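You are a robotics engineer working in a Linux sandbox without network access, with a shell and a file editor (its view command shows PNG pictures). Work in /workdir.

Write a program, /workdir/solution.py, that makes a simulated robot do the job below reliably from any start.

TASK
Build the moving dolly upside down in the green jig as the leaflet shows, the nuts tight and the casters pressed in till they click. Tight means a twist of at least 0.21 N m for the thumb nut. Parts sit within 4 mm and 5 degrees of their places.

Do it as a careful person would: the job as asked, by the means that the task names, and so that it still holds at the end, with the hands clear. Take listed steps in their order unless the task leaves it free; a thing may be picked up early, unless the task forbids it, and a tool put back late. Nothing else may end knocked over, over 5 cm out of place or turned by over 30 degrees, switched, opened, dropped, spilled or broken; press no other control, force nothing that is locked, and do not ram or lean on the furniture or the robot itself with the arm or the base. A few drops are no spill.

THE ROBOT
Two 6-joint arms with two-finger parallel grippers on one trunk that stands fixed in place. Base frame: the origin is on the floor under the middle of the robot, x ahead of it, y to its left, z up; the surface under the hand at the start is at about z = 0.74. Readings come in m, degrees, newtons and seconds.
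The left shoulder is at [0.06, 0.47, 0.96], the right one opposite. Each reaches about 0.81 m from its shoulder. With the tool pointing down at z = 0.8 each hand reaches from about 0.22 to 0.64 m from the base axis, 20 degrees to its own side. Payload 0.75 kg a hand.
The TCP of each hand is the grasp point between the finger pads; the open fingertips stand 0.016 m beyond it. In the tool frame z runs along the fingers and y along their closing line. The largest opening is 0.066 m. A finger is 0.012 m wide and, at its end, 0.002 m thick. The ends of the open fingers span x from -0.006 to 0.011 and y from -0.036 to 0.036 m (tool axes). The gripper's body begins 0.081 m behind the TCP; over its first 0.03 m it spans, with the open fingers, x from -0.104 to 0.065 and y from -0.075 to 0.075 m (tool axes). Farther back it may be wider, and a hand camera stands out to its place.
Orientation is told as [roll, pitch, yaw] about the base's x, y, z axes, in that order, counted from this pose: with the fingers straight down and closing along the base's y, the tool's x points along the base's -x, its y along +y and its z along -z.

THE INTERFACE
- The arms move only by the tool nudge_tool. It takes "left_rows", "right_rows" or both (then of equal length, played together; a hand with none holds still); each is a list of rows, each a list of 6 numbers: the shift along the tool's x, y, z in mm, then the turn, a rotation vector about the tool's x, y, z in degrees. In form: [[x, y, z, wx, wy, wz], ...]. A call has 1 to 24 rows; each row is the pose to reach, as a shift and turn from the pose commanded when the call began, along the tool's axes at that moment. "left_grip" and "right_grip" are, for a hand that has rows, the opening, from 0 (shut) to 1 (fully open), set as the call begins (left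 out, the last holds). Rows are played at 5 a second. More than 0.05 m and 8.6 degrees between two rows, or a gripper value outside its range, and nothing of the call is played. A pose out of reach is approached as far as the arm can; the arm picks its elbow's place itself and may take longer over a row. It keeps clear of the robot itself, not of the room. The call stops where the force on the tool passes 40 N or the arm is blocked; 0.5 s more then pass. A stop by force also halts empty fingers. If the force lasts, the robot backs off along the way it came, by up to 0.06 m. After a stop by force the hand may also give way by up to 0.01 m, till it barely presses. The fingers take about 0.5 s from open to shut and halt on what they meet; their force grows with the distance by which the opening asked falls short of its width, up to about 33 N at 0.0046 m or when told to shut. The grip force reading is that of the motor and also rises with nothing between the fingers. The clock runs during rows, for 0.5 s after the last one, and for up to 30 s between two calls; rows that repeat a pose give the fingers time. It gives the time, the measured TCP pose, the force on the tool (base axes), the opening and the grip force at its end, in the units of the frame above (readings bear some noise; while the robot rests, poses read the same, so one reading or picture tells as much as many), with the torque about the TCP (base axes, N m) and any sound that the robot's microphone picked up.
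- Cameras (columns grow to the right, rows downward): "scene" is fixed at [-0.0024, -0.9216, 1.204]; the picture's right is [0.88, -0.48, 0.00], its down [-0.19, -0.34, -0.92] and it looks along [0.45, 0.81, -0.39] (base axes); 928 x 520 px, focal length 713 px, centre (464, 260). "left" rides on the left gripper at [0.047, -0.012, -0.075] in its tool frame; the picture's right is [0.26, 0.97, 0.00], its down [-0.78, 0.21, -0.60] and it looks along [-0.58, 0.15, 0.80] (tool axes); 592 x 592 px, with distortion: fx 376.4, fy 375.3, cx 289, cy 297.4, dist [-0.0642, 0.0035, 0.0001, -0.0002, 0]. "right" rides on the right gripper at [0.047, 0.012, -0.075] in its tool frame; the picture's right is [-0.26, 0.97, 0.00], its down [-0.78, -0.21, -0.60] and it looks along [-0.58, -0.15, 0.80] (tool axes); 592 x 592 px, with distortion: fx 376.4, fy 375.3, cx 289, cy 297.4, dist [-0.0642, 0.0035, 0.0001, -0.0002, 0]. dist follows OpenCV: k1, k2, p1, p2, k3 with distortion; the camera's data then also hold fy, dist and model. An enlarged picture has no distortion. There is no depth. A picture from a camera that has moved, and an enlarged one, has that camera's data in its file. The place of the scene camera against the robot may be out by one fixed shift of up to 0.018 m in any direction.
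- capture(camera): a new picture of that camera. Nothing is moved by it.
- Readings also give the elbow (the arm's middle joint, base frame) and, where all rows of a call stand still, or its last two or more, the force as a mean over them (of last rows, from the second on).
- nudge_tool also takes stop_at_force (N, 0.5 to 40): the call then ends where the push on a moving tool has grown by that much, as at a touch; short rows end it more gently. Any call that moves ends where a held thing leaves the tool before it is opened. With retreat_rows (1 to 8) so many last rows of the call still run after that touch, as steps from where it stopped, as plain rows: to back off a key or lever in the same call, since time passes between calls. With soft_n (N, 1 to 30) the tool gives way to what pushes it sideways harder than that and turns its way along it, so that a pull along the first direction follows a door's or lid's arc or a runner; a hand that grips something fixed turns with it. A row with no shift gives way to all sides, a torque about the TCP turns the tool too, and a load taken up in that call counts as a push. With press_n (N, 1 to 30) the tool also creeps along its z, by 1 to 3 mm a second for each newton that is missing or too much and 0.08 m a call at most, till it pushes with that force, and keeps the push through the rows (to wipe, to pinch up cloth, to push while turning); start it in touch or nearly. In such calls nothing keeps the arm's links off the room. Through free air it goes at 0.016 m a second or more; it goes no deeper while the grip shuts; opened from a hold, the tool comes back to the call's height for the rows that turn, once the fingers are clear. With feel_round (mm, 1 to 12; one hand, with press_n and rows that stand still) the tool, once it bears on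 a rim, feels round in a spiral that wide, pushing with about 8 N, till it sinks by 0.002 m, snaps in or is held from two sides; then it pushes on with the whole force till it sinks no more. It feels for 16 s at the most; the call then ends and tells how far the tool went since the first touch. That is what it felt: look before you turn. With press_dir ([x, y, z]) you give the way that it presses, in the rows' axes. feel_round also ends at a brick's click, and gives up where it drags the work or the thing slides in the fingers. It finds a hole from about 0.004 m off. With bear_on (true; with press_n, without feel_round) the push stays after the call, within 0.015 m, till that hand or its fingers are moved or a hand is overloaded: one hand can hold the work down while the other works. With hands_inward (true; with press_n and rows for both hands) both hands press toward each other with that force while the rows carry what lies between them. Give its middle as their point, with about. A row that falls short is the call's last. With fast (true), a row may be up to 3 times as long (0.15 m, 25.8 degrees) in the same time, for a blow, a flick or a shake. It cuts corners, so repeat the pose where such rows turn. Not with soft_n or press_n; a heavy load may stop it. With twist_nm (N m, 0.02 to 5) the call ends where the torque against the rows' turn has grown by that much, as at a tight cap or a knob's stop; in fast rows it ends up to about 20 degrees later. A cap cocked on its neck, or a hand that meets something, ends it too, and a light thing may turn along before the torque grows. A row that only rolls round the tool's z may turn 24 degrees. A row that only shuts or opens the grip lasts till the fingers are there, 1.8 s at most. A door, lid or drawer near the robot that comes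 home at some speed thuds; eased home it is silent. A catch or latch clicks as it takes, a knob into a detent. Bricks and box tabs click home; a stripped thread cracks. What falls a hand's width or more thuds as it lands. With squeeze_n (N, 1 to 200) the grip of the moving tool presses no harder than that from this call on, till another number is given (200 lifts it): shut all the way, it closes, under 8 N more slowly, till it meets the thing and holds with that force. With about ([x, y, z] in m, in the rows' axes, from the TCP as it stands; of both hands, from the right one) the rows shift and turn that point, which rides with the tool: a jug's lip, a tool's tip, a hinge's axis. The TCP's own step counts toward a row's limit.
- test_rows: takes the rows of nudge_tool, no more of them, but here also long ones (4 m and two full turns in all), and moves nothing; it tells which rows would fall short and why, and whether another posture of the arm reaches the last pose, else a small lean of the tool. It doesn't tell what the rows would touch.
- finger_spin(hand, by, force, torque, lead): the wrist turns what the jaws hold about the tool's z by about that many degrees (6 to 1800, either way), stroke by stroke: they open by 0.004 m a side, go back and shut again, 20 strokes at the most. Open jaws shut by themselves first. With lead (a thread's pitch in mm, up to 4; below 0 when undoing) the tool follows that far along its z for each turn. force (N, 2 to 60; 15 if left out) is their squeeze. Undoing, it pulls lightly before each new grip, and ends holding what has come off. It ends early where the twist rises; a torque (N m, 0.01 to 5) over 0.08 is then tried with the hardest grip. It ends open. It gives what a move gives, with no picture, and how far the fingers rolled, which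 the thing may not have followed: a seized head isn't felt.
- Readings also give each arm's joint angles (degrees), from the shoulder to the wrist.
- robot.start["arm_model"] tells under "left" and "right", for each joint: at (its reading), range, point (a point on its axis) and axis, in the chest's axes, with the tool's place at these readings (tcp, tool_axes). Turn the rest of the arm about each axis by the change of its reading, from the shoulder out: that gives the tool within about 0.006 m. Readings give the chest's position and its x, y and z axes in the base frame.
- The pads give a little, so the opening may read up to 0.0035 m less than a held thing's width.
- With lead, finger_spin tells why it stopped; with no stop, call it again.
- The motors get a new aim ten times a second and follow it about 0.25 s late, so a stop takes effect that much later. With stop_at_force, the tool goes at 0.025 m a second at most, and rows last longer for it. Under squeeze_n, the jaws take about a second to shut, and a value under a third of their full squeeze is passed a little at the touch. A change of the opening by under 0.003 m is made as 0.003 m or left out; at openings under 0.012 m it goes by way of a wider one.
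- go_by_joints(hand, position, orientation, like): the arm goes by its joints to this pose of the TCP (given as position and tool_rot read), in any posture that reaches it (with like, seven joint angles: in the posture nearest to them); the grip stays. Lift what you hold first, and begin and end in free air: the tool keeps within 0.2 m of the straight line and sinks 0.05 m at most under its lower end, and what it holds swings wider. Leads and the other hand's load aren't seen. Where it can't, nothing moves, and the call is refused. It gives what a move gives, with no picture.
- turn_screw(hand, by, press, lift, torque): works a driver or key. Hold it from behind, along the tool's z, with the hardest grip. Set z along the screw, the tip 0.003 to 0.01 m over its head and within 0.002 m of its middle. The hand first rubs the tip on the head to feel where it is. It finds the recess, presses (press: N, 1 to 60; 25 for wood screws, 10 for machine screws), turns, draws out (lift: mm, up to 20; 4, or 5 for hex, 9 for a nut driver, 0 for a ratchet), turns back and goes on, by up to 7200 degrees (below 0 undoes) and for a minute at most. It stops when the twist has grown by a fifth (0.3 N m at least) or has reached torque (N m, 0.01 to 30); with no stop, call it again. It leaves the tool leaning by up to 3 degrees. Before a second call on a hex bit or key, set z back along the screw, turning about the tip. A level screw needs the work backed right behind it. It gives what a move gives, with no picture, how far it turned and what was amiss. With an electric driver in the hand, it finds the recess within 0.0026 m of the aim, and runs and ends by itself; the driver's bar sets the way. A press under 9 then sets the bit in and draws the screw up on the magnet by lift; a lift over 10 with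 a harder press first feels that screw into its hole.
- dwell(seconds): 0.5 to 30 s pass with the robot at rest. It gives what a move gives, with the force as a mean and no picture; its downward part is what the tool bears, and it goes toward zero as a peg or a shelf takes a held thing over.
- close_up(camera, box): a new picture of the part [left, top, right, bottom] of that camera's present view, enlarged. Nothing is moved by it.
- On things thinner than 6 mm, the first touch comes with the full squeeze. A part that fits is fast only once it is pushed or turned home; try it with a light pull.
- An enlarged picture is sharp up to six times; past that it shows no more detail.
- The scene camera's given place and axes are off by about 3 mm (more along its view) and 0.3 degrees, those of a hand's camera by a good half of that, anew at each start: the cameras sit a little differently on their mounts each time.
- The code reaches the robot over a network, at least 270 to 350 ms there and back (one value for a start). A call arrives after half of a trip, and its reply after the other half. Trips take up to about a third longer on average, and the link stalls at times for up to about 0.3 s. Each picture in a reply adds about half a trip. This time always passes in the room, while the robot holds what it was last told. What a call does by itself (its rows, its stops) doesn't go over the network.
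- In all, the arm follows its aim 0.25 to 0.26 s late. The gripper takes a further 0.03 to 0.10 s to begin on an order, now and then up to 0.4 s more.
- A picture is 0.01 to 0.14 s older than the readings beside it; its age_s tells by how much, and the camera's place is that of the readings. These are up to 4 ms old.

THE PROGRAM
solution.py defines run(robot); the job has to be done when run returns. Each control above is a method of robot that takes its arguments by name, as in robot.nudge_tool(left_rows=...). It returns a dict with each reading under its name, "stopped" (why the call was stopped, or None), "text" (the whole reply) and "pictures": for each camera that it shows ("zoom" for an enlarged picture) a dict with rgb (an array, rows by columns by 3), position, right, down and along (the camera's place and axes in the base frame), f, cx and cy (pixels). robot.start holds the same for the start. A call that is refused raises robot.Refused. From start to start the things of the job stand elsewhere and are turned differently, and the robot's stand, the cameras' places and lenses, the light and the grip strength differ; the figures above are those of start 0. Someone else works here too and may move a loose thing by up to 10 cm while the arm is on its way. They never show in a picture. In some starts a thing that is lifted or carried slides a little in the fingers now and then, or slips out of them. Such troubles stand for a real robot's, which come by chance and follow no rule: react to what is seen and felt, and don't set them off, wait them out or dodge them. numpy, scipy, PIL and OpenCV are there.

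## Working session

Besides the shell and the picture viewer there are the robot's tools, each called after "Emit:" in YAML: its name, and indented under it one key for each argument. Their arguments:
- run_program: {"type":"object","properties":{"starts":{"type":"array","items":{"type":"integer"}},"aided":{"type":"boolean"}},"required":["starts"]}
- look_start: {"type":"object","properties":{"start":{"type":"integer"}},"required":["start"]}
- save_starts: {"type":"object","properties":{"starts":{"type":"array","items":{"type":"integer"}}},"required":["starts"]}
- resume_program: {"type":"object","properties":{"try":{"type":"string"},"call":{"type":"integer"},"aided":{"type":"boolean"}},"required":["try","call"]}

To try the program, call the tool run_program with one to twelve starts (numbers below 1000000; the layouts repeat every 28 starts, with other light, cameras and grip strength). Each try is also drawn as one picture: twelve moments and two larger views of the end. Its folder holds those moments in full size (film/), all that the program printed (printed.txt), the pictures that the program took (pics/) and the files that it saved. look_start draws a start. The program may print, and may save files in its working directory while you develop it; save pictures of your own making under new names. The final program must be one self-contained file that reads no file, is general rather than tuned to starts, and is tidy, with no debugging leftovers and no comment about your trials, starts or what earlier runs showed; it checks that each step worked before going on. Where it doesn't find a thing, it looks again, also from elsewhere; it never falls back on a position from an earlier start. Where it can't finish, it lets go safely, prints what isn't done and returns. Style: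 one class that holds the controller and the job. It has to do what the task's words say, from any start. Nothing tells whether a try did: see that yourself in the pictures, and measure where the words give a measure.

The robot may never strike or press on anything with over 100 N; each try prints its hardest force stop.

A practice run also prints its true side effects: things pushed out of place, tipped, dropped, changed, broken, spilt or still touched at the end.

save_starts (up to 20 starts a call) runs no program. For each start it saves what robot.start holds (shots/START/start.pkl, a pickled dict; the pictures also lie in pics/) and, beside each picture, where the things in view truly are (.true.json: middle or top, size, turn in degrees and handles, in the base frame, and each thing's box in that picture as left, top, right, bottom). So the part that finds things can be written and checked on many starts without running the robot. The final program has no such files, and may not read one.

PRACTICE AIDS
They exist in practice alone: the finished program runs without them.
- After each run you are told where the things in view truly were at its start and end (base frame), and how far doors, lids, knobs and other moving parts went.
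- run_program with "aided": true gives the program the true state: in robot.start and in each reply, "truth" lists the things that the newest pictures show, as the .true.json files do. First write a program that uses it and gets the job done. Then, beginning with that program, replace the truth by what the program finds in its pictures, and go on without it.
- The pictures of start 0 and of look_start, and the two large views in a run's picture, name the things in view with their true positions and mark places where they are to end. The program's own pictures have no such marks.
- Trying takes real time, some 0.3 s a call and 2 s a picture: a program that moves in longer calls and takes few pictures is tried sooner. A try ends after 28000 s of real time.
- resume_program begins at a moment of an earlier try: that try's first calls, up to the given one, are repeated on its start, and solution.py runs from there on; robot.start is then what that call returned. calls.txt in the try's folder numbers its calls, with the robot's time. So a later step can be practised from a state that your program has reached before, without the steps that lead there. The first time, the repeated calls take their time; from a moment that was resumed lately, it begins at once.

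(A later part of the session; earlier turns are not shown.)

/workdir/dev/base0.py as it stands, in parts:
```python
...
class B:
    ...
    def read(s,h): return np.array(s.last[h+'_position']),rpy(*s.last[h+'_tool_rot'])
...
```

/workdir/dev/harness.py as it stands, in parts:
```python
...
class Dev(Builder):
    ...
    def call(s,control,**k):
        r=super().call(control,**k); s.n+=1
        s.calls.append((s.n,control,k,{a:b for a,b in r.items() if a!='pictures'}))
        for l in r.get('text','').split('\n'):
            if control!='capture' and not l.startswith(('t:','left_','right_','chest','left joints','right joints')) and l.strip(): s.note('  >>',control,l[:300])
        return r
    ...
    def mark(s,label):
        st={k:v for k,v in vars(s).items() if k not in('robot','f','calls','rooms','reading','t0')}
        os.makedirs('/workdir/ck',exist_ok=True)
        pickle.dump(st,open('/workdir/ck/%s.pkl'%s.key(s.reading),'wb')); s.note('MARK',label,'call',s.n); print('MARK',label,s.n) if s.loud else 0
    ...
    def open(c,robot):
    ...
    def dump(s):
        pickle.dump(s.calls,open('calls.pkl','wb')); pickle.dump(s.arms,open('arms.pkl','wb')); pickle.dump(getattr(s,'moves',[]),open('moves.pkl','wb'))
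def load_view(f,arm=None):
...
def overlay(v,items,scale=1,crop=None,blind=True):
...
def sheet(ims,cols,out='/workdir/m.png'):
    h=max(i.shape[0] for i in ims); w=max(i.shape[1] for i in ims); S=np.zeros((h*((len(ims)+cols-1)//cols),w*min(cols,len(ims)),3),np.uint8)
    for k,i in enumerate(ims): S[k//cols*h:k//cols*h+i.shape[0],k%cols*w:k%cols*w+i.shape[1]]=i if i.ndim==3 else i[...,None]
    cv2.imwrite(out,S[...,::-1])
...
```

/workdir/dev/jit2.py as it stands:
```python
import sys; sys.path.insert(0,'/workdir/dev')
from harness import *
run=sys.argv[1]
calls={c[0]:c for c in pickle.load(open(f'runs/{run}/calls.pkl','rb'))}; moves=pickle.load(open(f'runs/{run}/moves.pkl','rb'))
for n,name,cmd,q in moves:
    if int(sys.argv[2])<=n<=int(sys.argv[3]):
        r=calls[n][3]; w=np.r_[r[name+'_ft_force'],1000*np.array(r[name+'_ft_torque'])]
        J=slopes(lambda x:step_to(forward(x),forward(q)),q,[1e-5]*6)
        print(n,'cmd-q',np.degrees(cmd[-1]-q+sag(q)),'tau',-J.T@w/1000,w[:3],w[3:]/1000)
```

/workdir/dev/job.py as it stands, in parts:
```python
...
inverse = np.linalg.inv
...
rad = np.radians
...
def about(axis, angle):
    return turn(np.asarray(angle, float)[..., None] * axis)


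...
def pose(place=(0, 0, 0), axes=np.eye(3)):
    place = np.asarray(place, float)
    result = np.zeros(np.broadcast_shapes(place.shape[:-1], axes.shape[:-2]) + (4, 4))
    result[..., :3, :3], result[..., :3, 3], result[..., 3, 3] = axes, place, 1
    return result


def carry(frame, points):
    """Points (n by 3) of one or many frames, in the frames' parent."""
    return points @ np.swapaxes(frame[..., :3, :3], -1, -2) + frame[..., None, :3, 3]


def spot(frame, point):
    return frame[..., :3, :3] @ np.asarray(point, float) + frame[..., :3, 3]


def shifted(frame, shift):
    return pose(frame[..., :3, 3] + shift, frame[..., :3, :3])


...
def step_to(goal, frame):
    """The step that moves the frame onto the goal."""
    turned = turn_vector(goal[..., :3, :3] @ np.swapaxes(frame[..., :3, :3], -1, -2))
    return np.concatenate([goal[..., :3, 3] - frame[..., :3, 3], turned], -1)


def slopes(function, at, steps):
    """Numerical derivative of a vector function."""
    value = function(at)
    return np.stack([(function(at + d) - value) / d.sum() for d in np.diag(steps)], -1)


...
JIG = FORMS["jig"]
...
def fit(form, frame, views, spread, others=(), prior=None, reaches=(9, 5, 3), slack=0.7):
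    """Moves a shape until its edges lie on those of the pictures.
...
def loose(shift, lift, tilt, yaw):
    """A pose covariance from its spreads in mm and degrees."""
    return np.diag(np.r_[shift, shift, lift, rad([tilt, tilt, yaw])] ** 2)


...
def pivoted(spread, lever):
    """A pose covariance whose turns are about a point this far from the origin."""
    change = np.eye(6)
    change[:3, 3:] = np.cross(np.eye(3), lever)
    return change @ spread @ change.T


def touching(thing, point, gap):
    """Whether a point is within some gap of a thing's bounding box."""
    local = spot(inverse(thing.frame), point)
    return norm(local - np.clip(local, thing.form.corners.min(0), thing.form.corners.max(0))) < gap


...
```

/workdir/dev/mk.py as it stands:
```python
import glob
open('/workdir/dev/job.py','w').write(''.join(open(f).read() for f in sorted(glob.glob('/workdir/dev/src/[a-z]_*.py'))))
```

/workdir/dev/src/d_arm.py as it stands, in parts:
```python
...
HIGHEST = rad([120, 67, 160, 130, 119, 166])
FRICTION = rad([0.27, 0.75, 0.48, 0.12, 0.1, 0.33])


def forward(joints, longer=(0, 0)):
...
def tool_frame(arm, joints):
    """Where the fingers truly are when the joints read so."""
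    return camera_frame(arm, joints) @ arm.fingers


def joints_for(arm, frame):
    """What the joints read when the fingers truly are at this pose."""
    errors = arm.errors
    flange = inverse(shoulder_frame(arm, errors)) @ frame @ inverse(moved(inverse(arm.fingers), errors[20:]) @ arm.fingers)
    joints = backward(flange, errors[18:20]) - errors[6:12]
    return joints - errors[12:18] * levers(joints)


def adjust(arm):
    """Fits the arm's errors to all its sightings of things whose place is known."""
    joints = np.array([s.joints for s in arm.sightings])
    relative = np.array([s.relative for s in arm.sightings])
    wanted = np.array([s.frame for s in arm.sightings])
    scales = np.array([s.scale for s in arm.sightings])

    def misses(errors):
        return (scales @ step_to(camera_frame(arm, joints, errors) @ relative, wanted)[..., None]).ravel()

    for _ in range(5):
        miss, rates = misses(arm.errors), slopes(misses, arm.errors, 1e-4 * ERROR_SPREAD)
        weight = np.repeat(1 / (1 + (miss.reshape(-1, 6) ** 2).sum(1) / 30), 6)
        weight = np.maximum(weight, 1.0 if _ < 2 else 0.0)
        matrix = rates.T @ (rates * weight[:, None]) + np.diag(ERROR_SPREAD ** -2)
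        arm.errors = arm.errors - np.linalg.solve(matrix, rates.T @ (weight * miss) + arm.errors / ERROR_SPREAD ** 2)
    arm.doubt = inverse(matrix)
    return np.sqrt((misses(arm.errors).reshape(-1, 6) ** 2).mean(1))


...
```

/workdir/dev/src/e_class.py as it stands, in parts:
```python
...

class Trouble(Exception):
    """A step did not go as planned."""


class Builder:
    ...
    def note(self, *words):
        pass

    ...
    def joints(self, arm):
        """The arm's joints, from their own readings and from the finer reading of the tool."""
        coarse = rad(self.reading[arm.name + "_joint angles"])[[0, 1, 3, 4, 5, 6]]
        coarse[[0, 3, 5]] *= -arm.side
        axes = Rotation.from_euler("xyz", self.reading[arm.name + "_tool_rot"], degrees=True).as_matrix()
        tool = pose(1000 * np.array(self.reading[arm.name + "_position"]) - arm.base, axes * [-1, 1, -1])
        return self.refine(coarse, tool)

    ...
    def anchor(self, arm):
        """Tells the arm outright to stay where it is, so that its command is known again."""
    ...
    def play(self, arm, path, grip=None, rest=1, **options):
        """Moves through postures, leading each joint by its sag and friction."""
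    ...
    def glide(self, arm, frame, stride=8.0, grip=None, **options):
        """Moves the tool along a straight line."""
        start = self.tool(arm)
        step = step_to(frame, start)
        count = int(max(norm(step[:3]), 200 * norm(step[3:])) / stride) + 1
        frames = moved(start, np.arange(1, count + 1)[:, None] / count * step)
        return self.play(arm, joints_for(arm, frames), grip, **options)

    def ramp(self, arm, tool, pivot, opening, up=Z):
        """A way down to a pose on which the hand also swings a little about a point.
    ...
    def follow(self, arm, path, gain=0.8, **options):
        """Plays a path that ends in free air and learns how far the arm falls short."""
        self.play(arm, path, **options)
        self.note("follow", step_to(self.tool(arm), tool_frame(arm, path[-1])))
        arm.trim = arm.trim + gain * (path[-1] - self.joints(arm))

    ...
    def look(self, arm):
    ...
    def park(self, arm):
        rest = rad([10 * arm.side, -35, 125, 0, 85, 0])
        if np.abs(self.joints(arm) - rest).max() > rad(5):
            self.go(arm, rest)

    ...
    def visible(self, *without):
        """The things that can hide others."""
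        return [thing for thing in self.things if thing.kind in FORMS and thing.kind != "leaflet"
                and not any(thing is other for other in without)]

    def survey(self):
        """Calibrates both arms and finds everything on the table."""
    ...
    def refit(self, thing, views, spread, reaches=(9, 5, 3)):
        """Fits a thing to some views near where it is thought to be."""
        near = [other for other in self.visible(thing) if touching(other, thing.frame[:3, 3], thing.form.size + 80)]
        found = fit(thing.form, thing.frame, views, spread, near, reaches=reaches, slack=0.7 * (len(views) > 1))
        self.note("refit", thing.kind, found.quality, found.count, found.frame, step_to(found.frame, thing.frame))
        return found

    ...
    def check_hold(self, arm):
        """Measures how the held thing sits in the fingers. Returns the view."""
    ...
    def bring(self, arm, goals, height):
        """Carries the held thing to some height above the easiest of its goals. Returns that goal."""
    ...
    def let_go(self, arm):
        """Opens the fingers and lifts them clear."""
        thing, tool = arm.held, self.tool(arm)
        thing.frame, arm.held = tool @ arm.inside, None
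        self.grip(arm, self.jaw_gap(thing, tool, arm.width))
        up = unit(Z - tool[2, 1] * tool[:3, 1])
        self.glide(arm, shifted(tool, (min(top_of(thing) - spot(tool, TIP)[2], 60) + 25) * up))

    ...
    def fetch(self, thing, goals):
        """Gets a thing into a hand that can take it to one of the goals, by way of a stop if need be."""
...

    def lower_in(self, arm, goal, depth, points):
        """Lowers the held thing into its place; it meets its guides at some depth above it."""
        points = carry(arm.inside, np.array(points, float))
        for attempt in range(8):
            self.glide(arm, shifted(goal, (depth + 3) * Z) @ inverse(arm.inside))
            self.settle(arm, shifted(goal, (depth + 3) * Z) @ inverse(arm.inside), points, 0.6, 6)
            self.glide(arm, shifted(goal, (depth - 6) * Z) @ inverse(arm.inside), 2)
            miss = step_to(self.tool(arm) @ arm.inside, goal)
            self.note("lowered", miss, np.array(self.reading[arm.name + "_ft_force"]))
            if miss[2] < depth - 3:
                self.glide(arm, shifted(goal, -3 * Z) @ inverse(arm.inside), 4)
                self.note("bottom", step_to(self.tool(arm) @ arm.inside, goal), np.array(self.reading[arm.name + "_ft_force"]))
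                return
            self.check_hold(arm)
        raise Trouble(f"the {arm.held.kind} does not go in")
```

```bash
cd /workdir; python3 - <<'E'
p='dev/src/d_arm.py'; s=open(p).read()
s=s.replace('''FRICTION = rad([0.27, 0.75, 0.48, 0.12, 0.1, 0.33])
''','''FRICTION = rad([0.27, 0.75, 0.48, 0.12, 0.1, 0.33])
STIFFNESS = 1000 * np.array([170, 170, 170, 22, 22, 22])
''')
s=s.replace('''def adjust(arm):''','''def pushing(arm, joints, force, point):
    """How far the joints must aim beyond a posture for a point on the tool to push with a force."""
    local = spot(inverse(tool_frame(arm, joints)), point)
    return force @ slopes(lambda q: spot(tool_frame(arm, q), local), joints, [1e-5] * 6) / STIFFNESS


def adjust(arm):''')
open(p,'w').write(s)
p='dev/src/e_class.py'; s=open(p).read()
a=s.index('    def lower_in(')
s=s[:a]+'''    def sighted(self, arm, view, goal, base):
        """A goal on some base, corrected by where a view shows that base."""
        near = [other for other in self.visible(base) if touching(other, goal[:3, 3], 200)]
        spread = pivoted(loose(0.8, 0.4, 0.15, 0.2), goal[:3, 3] - base.frame[:3, 3])
        found = fit(base.form, base.frame, [view], spread, near, reaches=(7, 4, 3), slack=0)
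        seen = found.frame @ inverse(base.frame) @ goal
        self.note("sighted", base.kind, found.quality, found.count, step_to(seen, goal))
        return seen if found.quality > 0.45 and found.count > 40 else goal

    def height_over(self, arm, goal):
        """How far the highest end of the held thing is above its goal."""
        self.check_hold(arm)
        ends = np.outer([-1, 1], X) * min(arm.held.form.size - 20, 100) * (arm.held.form.size > 100)
        self.note("over", step_to(arm.held.frame, goal))
        return (carry(arm.held.frame, ends) - carry(goal, ends))[:, 2].max()

    def lower_in(self, arm, goal, depth):
        """Lowers the held thing until it has passed the mouth of its guides, some depth above its goal."""
        entry = shifted(goal, depth * Z)
        for attempt, (x, y) in enumerate(SEARCH):
            way = self.ramp(arm, entry @ inverse(arm.inside), entry[:3, 3], arm.width)
            aside = np.array([x, y, 0, 0, 0, 0])
            self.follow(arm, way([6, 14, 17, 14, 11] if attempt else [22, 18, 14, 11], aside))
            self.follow(arm, way([9, 7, 5], aside), 0.6)
            self.play(arm, way([3, 1, -1, -3, -5], aside))
            if self.height_over(arm, goal) < depth - 2.5:
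                return
        raise Trouble(f"the {arm.held.kind} does not go in")

    def work_down(self, arm, goal):
        """Brings the held thing down its guides to its goal, rocking it where it catches."""
        self.glide(arm, shifted(goal, -1.5 * Z) @ inverse(arm.inside), 4)
        for radius in (2, 3.5, 5, 5, 7, 0):
            height = self.height_over(arm, goal)
            if height < 2.5:
                return
            tool, angle = shifted(goal, (height - 1) * Z) @ inverse(arm.inside), np.arange(18) * 0.7 + radius
            path = joints_for(arm, shifted(tool, radius * np.c_[np.cos(angle), np.sin(angle), 0 * angle]))
            self.play(arm, path + pushing(arm, path[0], -2 * Z, tool[:3, 3]))
            self.glide(arm, shifted(goal, max(height - 8, -1.5) * Z) @ inverse(arm.inside), 4)
            if step_to(self.tool(arm) @ arm.inside, goal)[2] < height - 5:
                self.glide(arm, shifted(goal, -1.5 * Z) @ inverse(arm.inside), 4)
        raise Trouble(f"the {arm.held.kind} does not go down")
'''
s=s.replace('''

class Trouble''','''
SEARCH = [(0, 0), (0, 0)] + [(0.65 * np.sqrt(k) * np.cos(2.4 * k), 0.65 * np.sqrt(k) * np.sin(2.4 * k)) for k in range(2, 16)]


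class Trouble''',1)
open(p,'w').write(s)
E
python3 dev/mk.py
cat > solution.py <<'E'
import sys; sys.path.insert(0,'/workdir/dev')
from harness import *
def run(robot):
    b,resumed=Dev.open(robot)
    try:
        if not resumed:
            b.survey(); b.park(b.left); b.mark('survey')
        of=lambda k:[t for t in b.things if t.kind==k]
        rails=sorted(of('rail'),key=lambda t:t.frame[1,3]); boards=sorted(of('board'),key=lambda t:t.frame[1,3])
        for thing,goal,depth in [(rails[0],pose([0,-100,12]),7),(of('slat')[0],pose([0,0,12]),7),(rails[1],pose([0,100,12]),7),
                           (boards[0],pose([78,0,33],about(Z,np.pi/2)),33.5),(boards[1],pose([-78,0,33],about(Z,np.pi/2)),33.5)]:
            if thing.home is not None: continue
            arm=b.fetch(thing,goal[None])
            g=b.bring(arm,goal[None],depth+24)
            g=b.sighted(arm,b.check_hold(arm),g,of('jig')[0])
            b.lower_in(arm,g,depth)
            b.work_down(arm,g)
            b.let_go(arm); thing.home=g
            thing.frame=b.refit(thing,[b.look(arm)],loose(2,1,1,1)).frame
            b.mark('placed '+thing.kind)
        for a in b.arms: b.park(a)
    except Trouble as e: b.note('TROUBLE',e); print(e)
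    finally: b.dump()
E
```

```text
(no output)
```

Emit:
run_program:
  starts: [1,2,4]

```text
start 1: the program ran to its end; ended at 307 s after 158 calls; force stops 0; side effects: dolly slat is still touched; picture: runs/018_start1/film.png
truly, at the start (base frame, m): middle slat middle [0.625, -0.126, 0.759], turned -3.0 degrees; carpeted rail middle [0.379, -0.32, 0.767], turned -90.0 degrees; long board middle [0.495, 0.145, 0.749], turned 1.0 degrees; carpeted rail middle [0.514, 0.36, 0.767], turned 51.0 degrees; long board middle [0.473, 0.223, 0.749], turned 2.0 degrees; washer middle [0.36, -0.493, 0.757], turned -90.0 degrees; washer middle [0.42, -0.493, 0.757], turned -90.0 degrees; washer middle [0.48, -0.493, 0.757], turned -90.0 degrees; washer middle [0.524, -0.495, 0.753], turned -90.0 degrees; thumb nut middle [0.63, -0.283, 0.747], turned -17.0 degrees; caster middle [0.545, -0.293, 0.755], turned -92.0 degrees; thumb nut middle [0.429, -0.443, 0.747], turned 120.0 degrees; caster middle [0.284, -0.465, 0.755], turned -34.0 degrees; thumb nut middle [0.62, -0.494, 0.747], turned 113.0 degrees; caster middle [0.622, -0.389, 0.755], turned -4.0 degrees; thumb nut middle [0.533, -0.454, 0.747], turned 163.0 degrees
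truly, at the end (base frame, m): middle slat middle [0.445, -0.075, 0.779], turned -90.0 degrees; carpeted rail middle [0.444, -0.178, 0.779], turned -90.0 degrees; long board middle [0.495, 0.145, 0.749], turned 1.0 degrees; carpeted rail middle [0.514, 0.36, 0.767], turned 51.0 degrees; long board middle [0.473, 0.223, 0.749], turned 2.0 degrees; washer middle [0.36, -0.493, 0.757], turned -90.0 degrees; washer middle [0.42, -0.493, 0.757], turned -90.0 degrees; washer middle [0.48, -0.493, 0.757], turned -90.0 degrees; washer middle [0.524, -0.495, 0.753], turned -90.0 degrees; thumb nut middle [0.63, -0.283, 0.747], turned -17.0 degrees; caster middle [0.545, -0.293, 0.755], turned -92.0 degrees; thumb nut middle [0.429, -0.443, 0.747], turned 120.0 degrees; caster middle [0.284, -0.465, 0.755], turned -34.0 degrees; thumb nut middle [0.62, -0.494, 0.747], turned 113.0 degrees; caster middle [0.622, -0.389, 0.755], turned -4.0 degrees; thumb nut middle [0.533, -0.454, 0.747], turned 163.0 degrees
the slat does not go in

start 2: the program ran to its end; ended at 167 s after 73 calls; force stops 0; side effects: none; picture: runs/018_start2/film.png
truly, at the start (base frame, m): middle slat middle [0.628, -0.096, 0.759], turned -177.0 degrees; carpeted rail middle [0.387, -0.32, 0.767], turned -83.0 degrees; long board middle [0.419, 0.115, 0.749], turned 179.0 degrees; carpeted rail middle [0.43, 0.383, 0.767], turned -108.0 degrees; long board middle [0.581, 0.245, 0.749], turned -11.0 degrees; washer middle [0.36, -0.493, 0.757], turned -90.0 degrees; washer middle [0.42, -0.491, 0.757], turned -88.0 degrees; washer middle [0.48, -0.493, 0.757], turned -90.0 degrees; washer middle [0.54, -0.493, 0.757], turned -90.0 degrees; thumb nut middle [0.625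, -0.325, 0.747], turned 60.0 degrees; caster middle [0.292, -0.237, 0.755], turned 155.0 degrees; thumb nut middle [0.636, -0.251, 0.747], turned -74.0 degrees; caster middle [0.278, -0.423, 0.755], turned 162.0 degrees; thumb nut middle [0.529, -0.336, 0.747], turned 64.0 degrees; caster middle [0.594, -0.447, 0.755], turned 49.0 degrees; thumb nut middle [0.713, -0.507, 0.747], turned -4.0 degrees
truly, at the end (base frame, m): middle slat middle [0.628, -0.096, 0.759], turned -177.0 degrees; carpeted rail middle [0.409, -0.282, 0.767], turned -86.0 degrees; long board middle [0.419, 0.115, 0.749], turned 179.0 degrees; carpeted rail middle [0.43, 0.383, 0.767], turned -108.0 degrees; long board middle [0.581, 0.245, 0.749], turned -11.0 degrees; washer middle [0.36, -0.493, 0.757], turned -90.0 degrees; washer middle [0.42, -0.491, 0.757], turned -88.0 degrees; washer middle [0.48, -0.493, 0.757], turned -90.0 degrees; washer middle [0.54, -0.493, 0.757], turned -90.0 degrees; thumb nut middle [0.625, -0.325, 0.747], turned 60.0 degrees; caster middle [0.292, -0.237, 0.755], turned 155.0 degrees; thumb nut middle [0.636, -0.251, 0.747], turned -74.0 degrees; caster middle [0.278, -0.423, 0.755], turned 162.0 degrees; thumb nut middle [0.529, -0.336, 0.747], turned 64.0 degrees; caster middle [0.594, -0.447, 0.755], turned 49.0 degrees; thumb nut middle [0.713, -0.507, 0.747], turned -4.0 degrees
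the right arm was stopped: stopped in row 6 (right hand): the held thing left the tool; the commanded pose is now the measured one

start 4: the program ran to its end; ended at 312 s after 158 calls; force stops 0; side effects: dolly slat is still touched; picture: runs/018_start4/film.png
truly, at the start (base frame, m): middle slat middle [0.616, -0.121, 0.759], turned 3.0 degrees; carpeted rail middle [0.405, -0.309, 0.767], turned 91.0 degrees; long board middle [0.469, 0.149, 0.749], turned 0.0 degrees; carpeted rail middle [0.484, 0.315, 0.767], turned -89.0 degrees; long board middle [0.489, 0.22, 0.749], turned 179.0 degrees; washer middle [0.36, -0.493, 0.757], turned -90.0 degrees; washer middle [0.42, -0.493, 0.757], turned -90.0 degrees; washer middle [0.48, -0.493, 0.757], turned -90.0 degrees; washer middle [0.54, -0.493, 0.757], turned -90.0 degrees; thumb nut middle [0.619, -0.452, 0.747], turned 24.0 degrees; caster middle [0.288, -0.18, 0.755], turned -130.0 degrees; thumb nut middle [0.636, -0.294, 0.747], turned 115.0 degrees; caster middle [0.285, -0.544, 0.753], turned 177.0 degrees; thumb nut middle [0.284, -0.46, 0.747], turned 101.0 degrees; caster middle [0.41, -0.44, 0.755], turned 52.0 degrees; thumb nut middle [0.658, -0.388, 0.747], turned 179.0 degrees
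truly, at the end (base frame, m): middle slat middle [0.45, -0.078, 0.778], turned -91.0 degrees; carpeted rail middle [0.445, -0.177, 0.779], turned 90.0 degrees; long board middle [0.469, 0.149, 0.749], turned 0.0 degrees; carpeted rail middle [0.484, 0.315, 0.767], turned -89.0 degrees; long board middle [0.489, 0.22, 0.749], turned 179.0 degrees; washer middle [0.36, -0.493, 0.757], turned -90.0 degrees; washer middle [0.42, -0.493, 0.757], turned -90.0 degrees; caster middle [0.288, -0.18, 0.755], turned -130.0 degrees; caster middle [0.285, -0.544, 0.753], turned 177.0 degrees; thumb nut middle [0.284, -0.46, 0.747], turned 101.0 degrees; caster middle [0.41, -0.44, 0.755], turned 52.0 degrees; first dolly wheel middle [0.26, -0.174, 0.754], turned to -0.0 degrees (shut 0.0, open 360.0); candle middle [0.335, 0.477, 0.777], turned -90.0 degrees; candle middle [0.335, 0.532, 0.777], turned -90.0 degrees; candle middle [0.335, 0.587, 0.777], turned -90.0 degrees; vane middle [0.45, 0.523, 0.763], turned -90.0 degrees
truly, parts that move: first dolly wheel turns from 0 (shut) to 360 (open) degrees: -0 at the start, -0 to -0 on the way, -0 at the end
the slat does not go in
```

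```bash
cd /workdir; for s in 1 2 4; do echo; sed -n '/MARK survey/,$p' runs/018_start$s/log.txt | grep -E 'over|sighted|MARK|TROUBLE|fetch|>>' | cut -c1-5,12-130 | head -60; done
```

```text
  63  c18 MARK survey call 63
  63  c18 fetch rail right <3.0 0.0 23.0 | 180.0 0.0 180.0> <0.0 -100.0 12.0 | 0.0 0.0 0.0>
  73  c19 sighted jig 0.69 111 [-0.3 -0.0 -0.0 | -0.01 0.03 -0.03]
  77  c19 over [-0.2 -1.0 1.4 | -0.20 0.33 -0.18]
  79  c19 over [-0.2 -1.0 0.3 | -0.33 -0.15 -0.08]
  82  c19 MARK placed rail call 82
  82  c20 fetch slat right <-30.6 1.3 23.3 | 173.1 -29.8 3.5> <0.0 0.0 12.0 | 0.0 0.0 0.0>
  94  c21 sighted jig 0.51 73 [0.2 0.1 0.0 | -0.01 -0.04 0.00]
  98  c21 over [1.1 4.7 7.6 | -0.30 -0.01 0.08]
 102  c21 over [0.5 4.6 7.7 | -0.34 0.00 -0.06]
 106  c21 over [0.7 4.5 7.5 | 0.41 0.04 -0.27]
 110  c21 over [0.9 5.2 7.3 | 0.26 0.11 -0.19]
 114  c21 over [-0.2 4.9 7.6 | 0.10 0.05 0.12]
 118  c22 over [2.6 4.1 7.7 | 0.23 -0.05 -0.21]
 122  c22 over [0.1 5.5 7.6 | 0.28 0.05 0.03]
 126  c22 over [-1.5 2.9 7.8 | -0.23 0.04 0.24]
 130  c22 over [2.0 3.5 7.7 | 0.11 -0.10 -0.12]
 134  c22 over [-2.5 4.0 7.8 | -0.30 0.03 0.05]
 138  c22 over [0.6 2.5 7.5 | 0.64 -0.00 0.21]
 142  c22 over [0.9 5.8 7.5 | 0.11 0.01 0.14]
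 146  c23 over [-1.9 3.2 7.8 | 0.49 0.11 0.08]
 150  c23 over [2.5 3.8 7.4 | 0.24 -0.05 0.32]
 154  c23 over [0.4 6.8 7.4 | 0.46 -0.00 0.00]
 158  c23 over [-0.6 2.1 7.5 | 0.15 0.01 0.15]
 158  c23 TROUBLE the slat does not go in

  63  c22 MARK survey call 63
  63  c22 fetch rail right <3.0 0.0 23.0 | 180.0 0.0 180.0> <0.0 -100.0 12.0 | 0.0 0.0 0.0>
  72  c23   >> nudge_tool stopped in row 6 (right hand): the held thing left the tool; the commanded pose is now the measure
  73  c23 TROUBLE the right arm was stopped: stopped in row 6 (right hand): the held thing left the tool; the commanded pose

  63  c22 MARK survey call 63
  63  c22 fetch rail right <3.0 0.0 23.0 | 180.0 0.0 180.0> <0.0 -100.0 12.0 | 0.0 0.0 0.0>
  73  c22 sighted jig 0.72 111 [-0.3 0.1 -0.0 | -0.01 0.02 -0.02]
  77  c22 over [1.1 0.7 1.3 | 0.16 -0.15 -0.02]
  79  c23 over [1.0 0.5 0.1 | 0.19 -0.14 -0.01]
  82  c23 MARK placed rail call 82
  82  c24 fetch slat right <-30.6 1.3 23.3 | 173.1 -29.8 3.5> <0.0 0.0 12.0 | 0.0 0.0 0.0>
  94  c24 sighted jig 0.55 79 [0.2 0.6 -0.2 | 0.03 0.03 -0.35]
  98  c25 over [4.8 2.0 7.5 | -0.02 -0.07 -0.16]
 102  c25 over [3.5 -0.3 4.6 | -0.65 -1.81 0.37]
 106  c25 over [5.0 0.2 5.4 | -0.26 -1.31 0.29]
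 110  c25 over [5.2 1.9 7.5 | -0.26 -0.05 -0.10]
 114  c25 over [3.5 0.1 5.1 | -0.24 -1.52 0.04]
 118  c25 over [5.6 -0.1 5.6 | -0.28 -1.21 0.09]
 122  c26 over [4.6 2.8 7.7 | -0.31 -0.07 0.03]
 126  c26 over [3.5 -0.8 5.3 | 0.02 -1.31 -0.18]
 130  c26 over [6.0 2.9 7.7 | -0.15 -0.12 0.20]
 134  c26 over [3.6 4.3 7.6 | 0.63 -0.28 0.21]
 138  c26 over [5.7 -0.3 5.0 | 0.05 -1.54 -0.13]
 142  c26 over [5.1 4.3 7.7 | 0.18 -0.20 0.00]
 146  c26 over [2.6 0.1 5.5 | -0.08 -1.22 0.26]
 150  c27 over [7.1 -0.1 5.3 | -0.27 -1.39 0.08]
 154  c27 over [3.3 3.4 7.4 | 0.19 -0.17 0.07]
 158  c27 over [4.7 -1.4 6.2 | 0.10 -1.57 -0.36]
 158  c27 TROUBLE the slat does not go in
```

```bash
cd /workdir; for s in 1 4; do echo; awk '$1>=84 && $1<=106' runs/018_start$s/log.txt | cut -c1-5,12-130 | head -60; done; tail -6 runs/018_start2/log.txt | cut -c1-200
```

```text
  84  c20 refit slat 0.77 238 <180.0 -49.7 -0.4 | -0.2 -0.0 87.1> [-0.9 -0.7 0.3 | -0.13 -0.02 -0.03]
  85  c20 follow [0.4 0.6 0.7 | 0.27 0.03 0.10]
  86  c20 follow [-1.4 0.3 -0.7 | -0.30 0.20 -0.21]
  87  c20 follow [-0.6 0.1 -0.8 | -0.10 -0.09 0.34]
  88  c20 closed 39.70 33.20 [0.0 -0.0 0.4 | 0.00 0.07 -0.33]
  90  c20 held slat 39.40 0.73 252 <174.4 -51.2 21.9 | -2.5 0.1 86.7> [-0.0 -1.4 1.7 | 0.04 -2.88 0.10]
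  90  c20 bring 0.17 <0.0 0.0 12.0 | 0.0 0.0 0.0>
  94  c21 held slat 39.40 0.73 253 <-1.3 -0.1 41.1 | -0.6 0.4 -0.1> [-0.0 -0.1 -0.0 | -0.46 0.07 -0.04]
  94  c21 sighted jig 0.51 73 [0.2 0.1 0.0 | -0.01 -0.04 0.00]
  95  c21 follow [-1.8 -1.0 -1.7 | -0.16 0.12 -0.12]
  96  c21 follow [-0.2 1.3 -1.0 | 0.17 -0.09 0.10]
  98  c21 held slat 39.40 0.74 252 <1.2 4.8 19.7 | -0.3 -0.1 0.1> [0.1 -0.2 0.1 | -0.72 0.05 0.12]
  98  c21 over [1.1 4.7 7.6 | -0.30 -0.01 0.08]
  99  c21 follow [-0.7 -0.3 -1.5 | -0.37 -0.07 0.30]
 100  c21 follow [0.1 0.5 0.6 | 0.05 0.18 -0.14]
 102  c21 held slat 39.40 0.74 252 <0.7 4.7 19.7 | -0.4 -0.0 -0.1> [-0.0 -0.1 -0.1 | -0.46 0.23 0.03]
 102  c21 over [0.5 4.6 7.7 | -0.34 0.00 -0.06]
 103  c21 follow [0.2 -0.6 0.6 | 0.21 0.12 0.07]
 104  c21 follow [0.1 -0.5 -0.5 | -0.20 -0.15 0.13]
 106  c21 held slat 39.40 0.74 252 <0.9 4.6 19.5 | 0.4 0.0 -0.3> [-0.0 -0.0 -0.1 | -0.10 0.25 0.03]
 106  c21 over [0.7 4.5 7.5 | 0.41 0.04 -0.27]

  84  c24 refit slat 0.78 239 <170.6 -43.6 -0.8 | -0.3 -0.1 92.9> [-1.5 -0.5 0.3 | -0.03 0.08 -0.04]
  85  c24 follow [0.2 0.6 -0.3 | 0.09 -0.18 0.24]
  86  c24 follow [-0.4 -0.7 -0.1 | -0.35 0.23 -0.09]
  87  c24 follow [-0.0 0.4 -0.2 | 0.32 -0.05 0.23]
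  88  c24 closed 40.20 32.80 [-0.2 -0.4 -0.0 | -0.32 0.06 -0.23]
  90  c24 held slat 39.90 0.76 259 <166.7 -47.2 19.1 | -1.9 1.6 92.6> [0.4 -1.7 -0.6 | -0.90 -2.24 0.17]
  90  c24 bring 0.16 <0.0 0.0 12.0 | 0.0 0.0 0.0>
  94  c24 held slat 39.80 0.75 260 <0.9 -0.7 41.2 | -0.3 0.4 0.0> [-0.2 -0.1 -0.3 | -0.23 0.26 -0.08]
  94  c24 sighted jig 0.55 79 [0.2 0.6 -0.2 | 0.03 0.03 -0.35]
  95  c24 follow [-0.9 -2.2 -2.7 | -0.25 0.11 -0.16]
  96  c25 follow [-0.6 0.8 -0.3 | -0.10 0.06 0.25]
  98  c25 held slat 39.60 0.73 259 <5.1 2.6 19.3 | 0.0 -0.0 -0.5> [-0.2 -0.1 -0.2 | -0.36 0.47 -0.09]
  98  c25 over [4.8 2.0 7.5 | -0.02 -0.07 -0.16]
  99  c25 follow [0.3 0.2 0.5 | 0.06 0.35 -0.24]
 100  c25 follow [0.6 0.3 -0.5 | 0.11 -0.37 0.03]
 102  c25 held slat 39.60 0.75 260 <3.7 0.3 16.4 | -0.6 -1.8 0.0> [0.3 0.0 0.5 | -0.60 -1.34 0.40]
 102  c25 over [3.5 -0.3 4.6 | -0.65 -1.81 0.37]
 103  c25 follow [-0.6 0.0 -0.8 | -0.09 -0.06 0.33]
 104  c25 follow [-0.5 -0.4 0.7 | -0.02 -0.02 -0.02]
 106  c25 held slat 39.50 0.75 256 <5.3 0.8 17.2 | -0.2 -1.3 -0.1> [0.4 -0.0 0.4 | -0.44 -0.90 0.24]
 106  c25 over [5.0 0.2 5.4 | -0.26 -1.31 0.29]
  68  159.2 c23 follow [0.1 -0.7 0.6 | 0.19 0.09 -0.23]
  69  160.6 c23 closed 55.50 33.00 [-0.7 0.2 -0.6 | 0.23 -0.15 0.33]
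  71  162.9 c23 held rail 55.50 0.74 407 <-58.6 -242.0 28.4 | -0.7 0.2 7.0> [0.7 -0.5 0.0 | -0.53 -0.16 -0.02]
  71  162.9 c23 bring 0.03 <0.0 -100.0 12.0 | 0.0 0.0 0.0>
  72  165.9 c23   >> nudge_tool stopped in row 6 (right hand): the held thing left the tool; the commanded pose is now the measured one
  73  166.9 c23 TROUBLE the right arm was stopped: stopped in row 6 (right hand): the held thing left the tool; the commanded pose is now the measured one
```

```bash
cd /workdir; ls runs/018_start1/film | tail -4; python3 - <<'E'
import sys; sys.path.insert(0,'dev')
from harness import *
ims=[]
for s in (1,4):
    v=load_view(f'runs/018_start{s}/v0098.pkl'); print(np.degrees(v.joints))
    ims.append(overlay(v,[(JIG,np.eye(4))],.8,blind=False))
sheet(ims,2)
E
python3 dev/jit2.py 018_start1 95 105 | cut -c1-170
```

```text
08_197s.png
09_233s.png
10_275s.png
11_307s.png
[ 56.38  41.89  87.03 -36.87  43.24 -97.8 ]
[ 58.13  42.44  87.08 -44.72  42.99 -94.64]
95 cmd-q [-0.35  0.57 -0.7   0.18 -0.1  -0.61] tau [ 0.46 -1.18 -3.93 -0.72 -2.05 -0.04] [-7.7 -9.5  1.8] [-0.01 -0.04 -0.05]
96 cmd-q [-0.41  0.4  -0.55  0.35  0.13 -0.79] tau [ 0.4  -0.21 -2.74 -0.47 -1.72 -0.08] [-6.2 -7.5  3. ] [-0.06 -0.03 -0.12]
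97 cmd-q [-0.33  0.94 -0.2  -0.27 -0.29  0.24] tau [ 0.37  2.18 -2.1  -0.29 -2.06 -0.02] [-7.7 -9.2  8.5] [-0.04  0.09 -0.05]
99 cmd-q [-0.49  0.31 -0.67  0.58 -0.01 -0.67] tau [ 0.41 -0.81 -2.54 -0.39 -1.38 -0.  ] [-4.7 -6.1  1.1] [-0.09 -0.06 -0.05]
100 cmd-q [-0.44  0.34 -0.4   0.06 -0.2  -0.35] tau [ 0.22 -0.87 -3.88 -0.73 -1.98 -0.07] [-8.5 -9.8  2.4] [ 0.15 -0.07  0.  ]
101 cmd-q [-0.56  0.79 -0.1  -0.08 -0.75  0.27] tau [ 0.4   1.66 -2.5  -0.33 -2.11  0.05] [-7.8 -9.6  7.7] [-0.05  0.13  0.02]
103 cmd-q [-0.3   0.56 -0.73  0.08  0.19 -0.3 ] tau [ 0.38 -0.66 -2.88 -0.51 -1.62 -0.05] [-5.9 -7.1  1.9] [-0.09 -0.03 -0.11]
104 cmd-q [-0.36  0.47 -0.8   0.47  0.12 -0.48] tau [ 0.37 -1.02 -3.74 -0.62 -2.03 -0.  ] [-7.5 -8.9  2.2] [-0.12 -0.01 -0.07]
105 cmd-q [-0.41  0.91 -0.32 -0.03 -0.25  0.06] tau [ 0.25  2.44 -1.93 -0.21 -1.87  0.14] [-7.4 -9.1  9. ] [0.   0.23 0.15]
```

View /workdir/m.png

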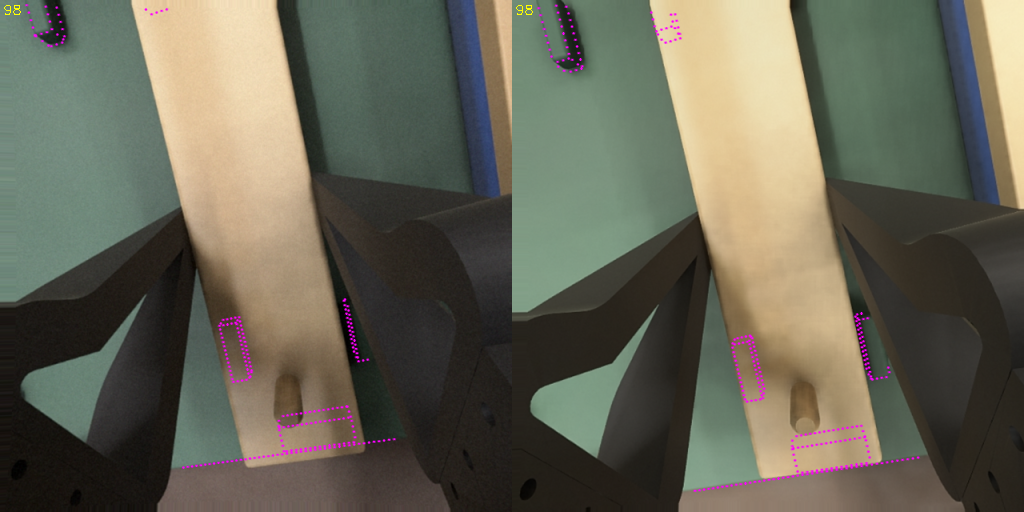

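```bash
cd /workdir; cp solution.py dev/sol_bars.py; cat > solution.py <<'E'
import sys; sys.path.insert(0,'/workdir/dev')
from harness import *
def run(robot):
    b,resumed=Dev.open(robot); out=[]
    try:
        of=lambda k:[t for t in b.things if t.kind==k]
        thing=of('slat')[0]; goal=pose([0,0,12]); depth=7
        arm=b.fetch(thing,goal[None])
        g=b.bring(arm,goal[None],depth+22)
        b.check_hold(arm)
        entry=shifted(g,depth*Z)
        way=b.ramp(arm,entry@inverse(arm.inside),entry[:3,3],40)
        b.note('dq',np.degrees(way([0])-way([5])),np.degrees(way([-5])-way([0])))
        for lift in (10,0,0):
          s=np.r_[0,0,lift,0,0,0]
          b.follow(arm,way([6,22,18,14,11],s)); b.follow(arm,way([9,7,5],s),.6)
          for h in ([3,2],[1,0],[-1,-2],[-3,-4],[-5]):
            b.play(arm,way(h,s)); b.note('TAP',lift,h,step_to(b.tool(arm)@arm.inside,shifted(entry,lift*Z)),np.degrees(b.joints(arm)-arm.aim),np.array(b.reading['right_ft_force']))
    except Trouble as e: b.note('TROUBLE',e); print(e)
    finally: b.dump()
E
```

```text
(no output)
```

Emit:
resume_program:
  try: "018_start1"
  call: 82

```text
start 1: the program ran to its end; ended at 238 s after 33 calls; force stops 0; side effects: dolly slat is still touched; picture: runs/019_start1/film.png
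truly, at the start (base frame, m): middle slat middle [0.625, -0.126, 0.759], turned -3.0 degrees; carpeted rail middle [0.379, -0.32, 0.767], turned -90.0 degrees; long board middle [0.495, 0.145, 0.749], turned 1.0 degrees; carpeted rail middle [0.514, 0.36, 0.767], turned 51.0 degrees; long board middle [0.473, 0.223, 0.749], turned 2.0 degrees; washer middle [0.36, -0.493, 0.757], turned -90.0 degrees; washer middle [0.42, -0.493, 0.757], turned -90.0 degrees; washer middle [0.48, -0.493, 0.757], turned -90.0 degrees; washer middle [0.524, -0.495, 0.753], turned -90.0 degrees; thumb nut middle [0.63, -0.283, 0.747], turned -17.0 degrees; caster middle [0.545, -0.293, 0.755], turned -92.0 degrees; thumb nut middle [0.429, -0.443, 0.747], turned 120.0 degrees; caster middle [0.284, -0.465, 0.755], turned -34.0 degrees; thumb nut middle [0.62, -0.494, 0.747], turned 113.0 degrees; caster middle [0.622, -0.389, 0.755], turned -4.0 degrees; thumb nut middle [0.533, -0.454, 0.747], turned 163.0 degrees
truly, at the end (base frame, m): middle slat middle [0.447, -0.072, 0.779], turned -90.0 degrees; carpeted rail middle [0.444, -0.178, 0.779], turned -90.0 degrees; long board middle [0.495, 0.145, 0.749], turned 1.0 degrees; carpeted rail middle [0.514, 0.36, 0.767], turned 51.0 degrees; long board middle [0.473, 0.223, 0.749], turned 2.0 degrees; washer middle [0.36, -0.493, 0.757], turned -90.0 degrees; washer middle [0.42, -0.493, 0.757], turned -90.0 degrees; washer middle [0.48, -0.493, 0.757], turned -90.0 degrees; washer middle [0.524, -0.495, 0.753], turned -90.0 degrees; thumb nut middle [0.63, -0.283, 0.747], turned -17.0 degrees; caster middle [0.545, -0.293, 0.755], turned -92.0 degrees; thumb nut middle [0.429, -0.443, 0.747], turned 120.0 degrees; caster middle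 [0.284, -0.465, 0.755], turned -34.0 degrees; thumb nut middle [0.62, -0.494, 0.747], turned 113.0 degrees; caster middle [0.622, -0.389, 0.755], turned -4.0 degrees; thumb nut middle [0.533, -0.454, 0.747], turned 163.0 degrees
```

```bash
cd /workdir; sed -n '/dq/,$p' runs/019_start1/log.txt | cut -c16-220
```

```text
dq [[-0.38  0.6  -0.61  1.64 -0.13 -1.58]] [[ 0.    0.62 -0.02 -0.43 -0.45  0.58]]
follow [-1.8 -0.8 -2.0 | -0.24 0.26 0.01]
follow [-0.4 0.5 -1.3 | 0.06 -0.25 0.01]
TAP 10 [3, 2] [-0.1 -0.5 2.0 | -0.11 -0.57 0.02] [0.0 -0.0 0.2 | -16.14 0.21 13.19] [-6.9 -8.7  2.5]
TAP 10 [1, 0] [-1.2 -0.3 -0.1 | -0.24 0.20 0.05] [0.1 -0.0 -0.0 | 16.28 15.07 -18.79] [ -7.7 -10.1   1.8]
TAP 10 [-1, -2] [-0.4 1.1 -1.3 | 0.21 0.06 -0.20] [0.1 -0.0 -0.2 | 13.98 5.83 3.75] [-5.1 -6.4  2.6]
TAP 10 [-3, -4] [-0.0 1.3 -3.3 | 0.49 0.08 -0.12] [-0.0 -0.1 -0.0 | 15.46 -15.46 3.87] [0.4 3.  2.1]
TAP 10 [-5] [-0.2 -0.5 -5.5 | 0.05 0.17 -0.16] [-0.1 0.0 0.0 | 13.51 0.34 -2.95] [-1.3 -1.4  2.4]
follow [-0.7 -0.6 0.0 | -0.11 0.10 -0.09]
follow [0.1 0.7 -0.6 | -0.10 -0.12 0.04]
TAP 0 [3, 2] [0.7 0.8 2.1 | 0.35 -0.48 0.13] [-0.1 -0.1 0.1 | -3.23 -26.36 1.85] [-6.1 -7.5  2.2]
TAP 0 [1, 0] [0.5 1.0 1.3 | 0.15 -0.20 0.22] [0.0 -0.1 0.1 | -13.02 -10.88 2.83] [ -7.5 -11.    2.9]
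TAP 0 [-1, -2] [1.6 2.1 0.9 | 0.25 -0.30 0.16] [-0.0 -0.1 -0.3 | -5.86 0.94 -6.96] [-7.3 -9.8  4.7]
TAP 0 [-3, -4] [2.2 2.6 1.1 | 0.51 -0.39 0.11] [-0.0 -0.4 -0.3 | -3.46 -3.10 -6.10] [-1.8 -2.2  7. ]
TAP 0 [-5] [2.2 2.5 1.1 | 0.44 -0.40 0.07] [-0.0 -0.5 -0.3 | 1.48 8.58 -12.53] [-3.5 -3.1  8.3]
follow [0.6 -0.1 0.4 | 0.13 -0.06 0.28]
follow [-0.1 -0.6 -0.4 | -0.11 -0.03 -0.16]
TAP 0 [3, 2] [1.1 1.6 2.0 | 0.07 -0.14 0.05] [-0.1 0.2 -0.7 | 43.05 10.29 -49.87] [-6.  -8.8  2.6]
TAP 0 [1, 0] [1.4 2.3 1.3 | 0.24 -0.10 0.16] [-0.0 0.1 -0.5 | 8.22 -1.38 -17.52] [-7.9 -9.6  3.5]
TAP 0 [-1, -2] [1.8 2.7 0.8 | 0.50 -0.11 0.11] [-0.1 -0.1 -0.4 | 16.12 -8.05 -20.50] [-1.7 -0.3  5.2]
TAP 0 [-3, -4] [2.1 2.6 0.8 | 0.51 -0.21 0.11] [-0.1 -0.4 -0.4 | 15.40 -0.42 -24.83] [0.1 1.4 8.3]
TAP 0 [-5] [2.3 2.7 0.8 | 0.60 -0.28 0.07] [-0.1 -0.5 -0.3 | 12.41 -1.03 -19.47] [0.5 2.2 8.5]
```

```bash
cd /workdir; cat > solution.py <<'E'
import sys; sys.path.insert(0,'/workdir/dev')
from harness import *
def run(robot):
    b,resumed=Dev.open(robot); out=[]
    try:
        of=lambda k:[t for t in b.things if t.kind==k]
        thing=of('slat')[0]; goal=pose([0,0,12]); depth=8
        arm=b.fetch(thing,goal[None])
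        g=b.bring(arm,goal[None],depth+22)
        b.check_hold(arm)
        entry=shifted(g,depth*Z)
        at=lambda: step_to(b.tool(arm)@arm.inside,g)
        for mode in ('rub','feel'):
          for dx,dy,yaw in [(2,0,0),(-2,0,0),(0,2,0),(0,-2,0),(1.5,1.5,.4),(-1.5,-1.5,-.4)]:
            s=np.r_[dx,dy,0,0,0,rad(yaw)]
            way=b.ramp(arm,entry@inverse(arm.inside),entry[:3,3],40)
            b.follow(arm,way([6,18,18,14,11],s)); b.follow(arm,way([8,6,4],s),.6)
            log=['%s %.1f %.1f %.1f'%(mode,dx,dy,yaw)]
            if mode=='feel':
                d=b.tool(arm)[:3,:3].T@-Z
                b.call('nudge_tool',right_rows=[[0]*6],press_n=6,feel_round=5,press_dir=d.tolist()); log+=[at()[:3]]
                b.anchor(arm); arm.way=np.zeros(6)
            else:
                q=way([0],s)[0]; push=pushing(arm,q,-1.5*Z,entry[:3,3])
                b.play(arm,np.r_[way([2,0],s),[q+push/2,q+push]]); log+=[at()[:3]]
                for R in (2,3,4,5):
                    z=at()[2]
                    if z<3: break
                    k=np.arange(1,13); r=R*np.minimum(1,np.minimum(k,12-k)/2)
                    steps=s+np.c_[r*np.cos(k*.7+R),r*np.sin(k*.7+R),0*k,0*k,0*k,rad(r/5)*np.sin(k*1.1)]
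                    b.play(arm,np.array([way([min(z-depth,0)],x)[0]+push for x in steps]))
                    log+=[R,at()[:3]]
            b.check_hold(arm)
            b.note('TAP',*log,'seen',step_to(thing.frame,g))
    except Trouble as e: b.note('TROUBLE',e); print(e)
    finally: b.dump()
E
```

```text
(no output)
```

Emit:
resume_program:
  try: "018_start1"
  call: 82

```text
start 1: the program ran to its end; ended at 451 s after 90 calls; force stops 0; side effects: dolly slat is still touched; picture: runs/020_start1/film.png
truly, at the start (base frame, m): middle slat middle [0.625, -0.126, 0.759], turned -3.0 degrees; carpeted rail middle [0.379, -0.32, 0.767], turned -90.0 degrees; long board middle [0.495, 0.145, 0.749], turned 1.0 degrees; carpeted rail middle [0.514, 0.36, 0.767], turned 51.0 degrees; long board middle [0.473, 0.223, 0.749], turned 2.0 degrees; washer middle [0.36, -0.493, 0.757], turned -90.0 degrees; washer middle [0.42, -0.493, 0.757], turned -90.0 degrees; washer middle [0.48, -0.493, 0.757], turned -90.0 degrees; washer middle [0.524, -0.495, 0.753], turned -90.0 degrees; thumb nut middle [0.63, -0.283, 0.747], turned -17.0 degrees; caster middle [0.545, -0.293, 0.755], turned -92.0 degrees; thumb nut middle [0.429, -0.443, 0.747], turned 120.0 degrees; caster middle [0.284, -0.465, 0.755], turned -34.0 degrees; thumb nut middle [0.62, -0.494, 0.747], turned 113.0 degrees; caster middle [0.622, -0.389, 0.755], turned -4.0 degrees; thumb nut middle [0.533, -0.454, 0.747], turned 163.0 degrees
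truly, at the end (base frame, m): middle slat middle [0.444, -0.077, 0.771], turned -90.0 degrees; carpeted rail middle [0.444, -0.178, 0.779], turned -90.0 degrees; long board middle [0.495, 0.145, 0.749], turned 1.0 degrees; carpeted rail middle [0.514, 0.36, 0.767], turned 51.0 degrees; long board middle [0.473, 0.223, 0.749], turned 2.0 degrees; washer middle [0.36, -0.493, 0.757], turned -90.0 degrees; washer middle [0.42, -0.493, 0.757], turned -90.0 degrees; washer middle [0.48, -0.493, 0.757], turned -90.0 degrees; washer middle [0.524, -0.495, 0.753], turned -90.0 degrees; thumb nut middle [0.63, -0.283, 0.747], turned -17.0 degrees; caster middle [0.545, -0.293, 0.755], turned -92.0 degrees; thumb nut middle [0.429, -0.443, 0.747], turned 120.0 degrees; caster middle [0.284, -0.465, 0.755], turned -34.0 degrees; thumb nut middle [0.62, -0.494, 0.747], turned 113.0 degrees; caster middle [0.622, -0.389, 0.755], turned -4.0 degrees; thumb nut middle [0.533, -0.454, 0.747], turned 163.0 degrees
```

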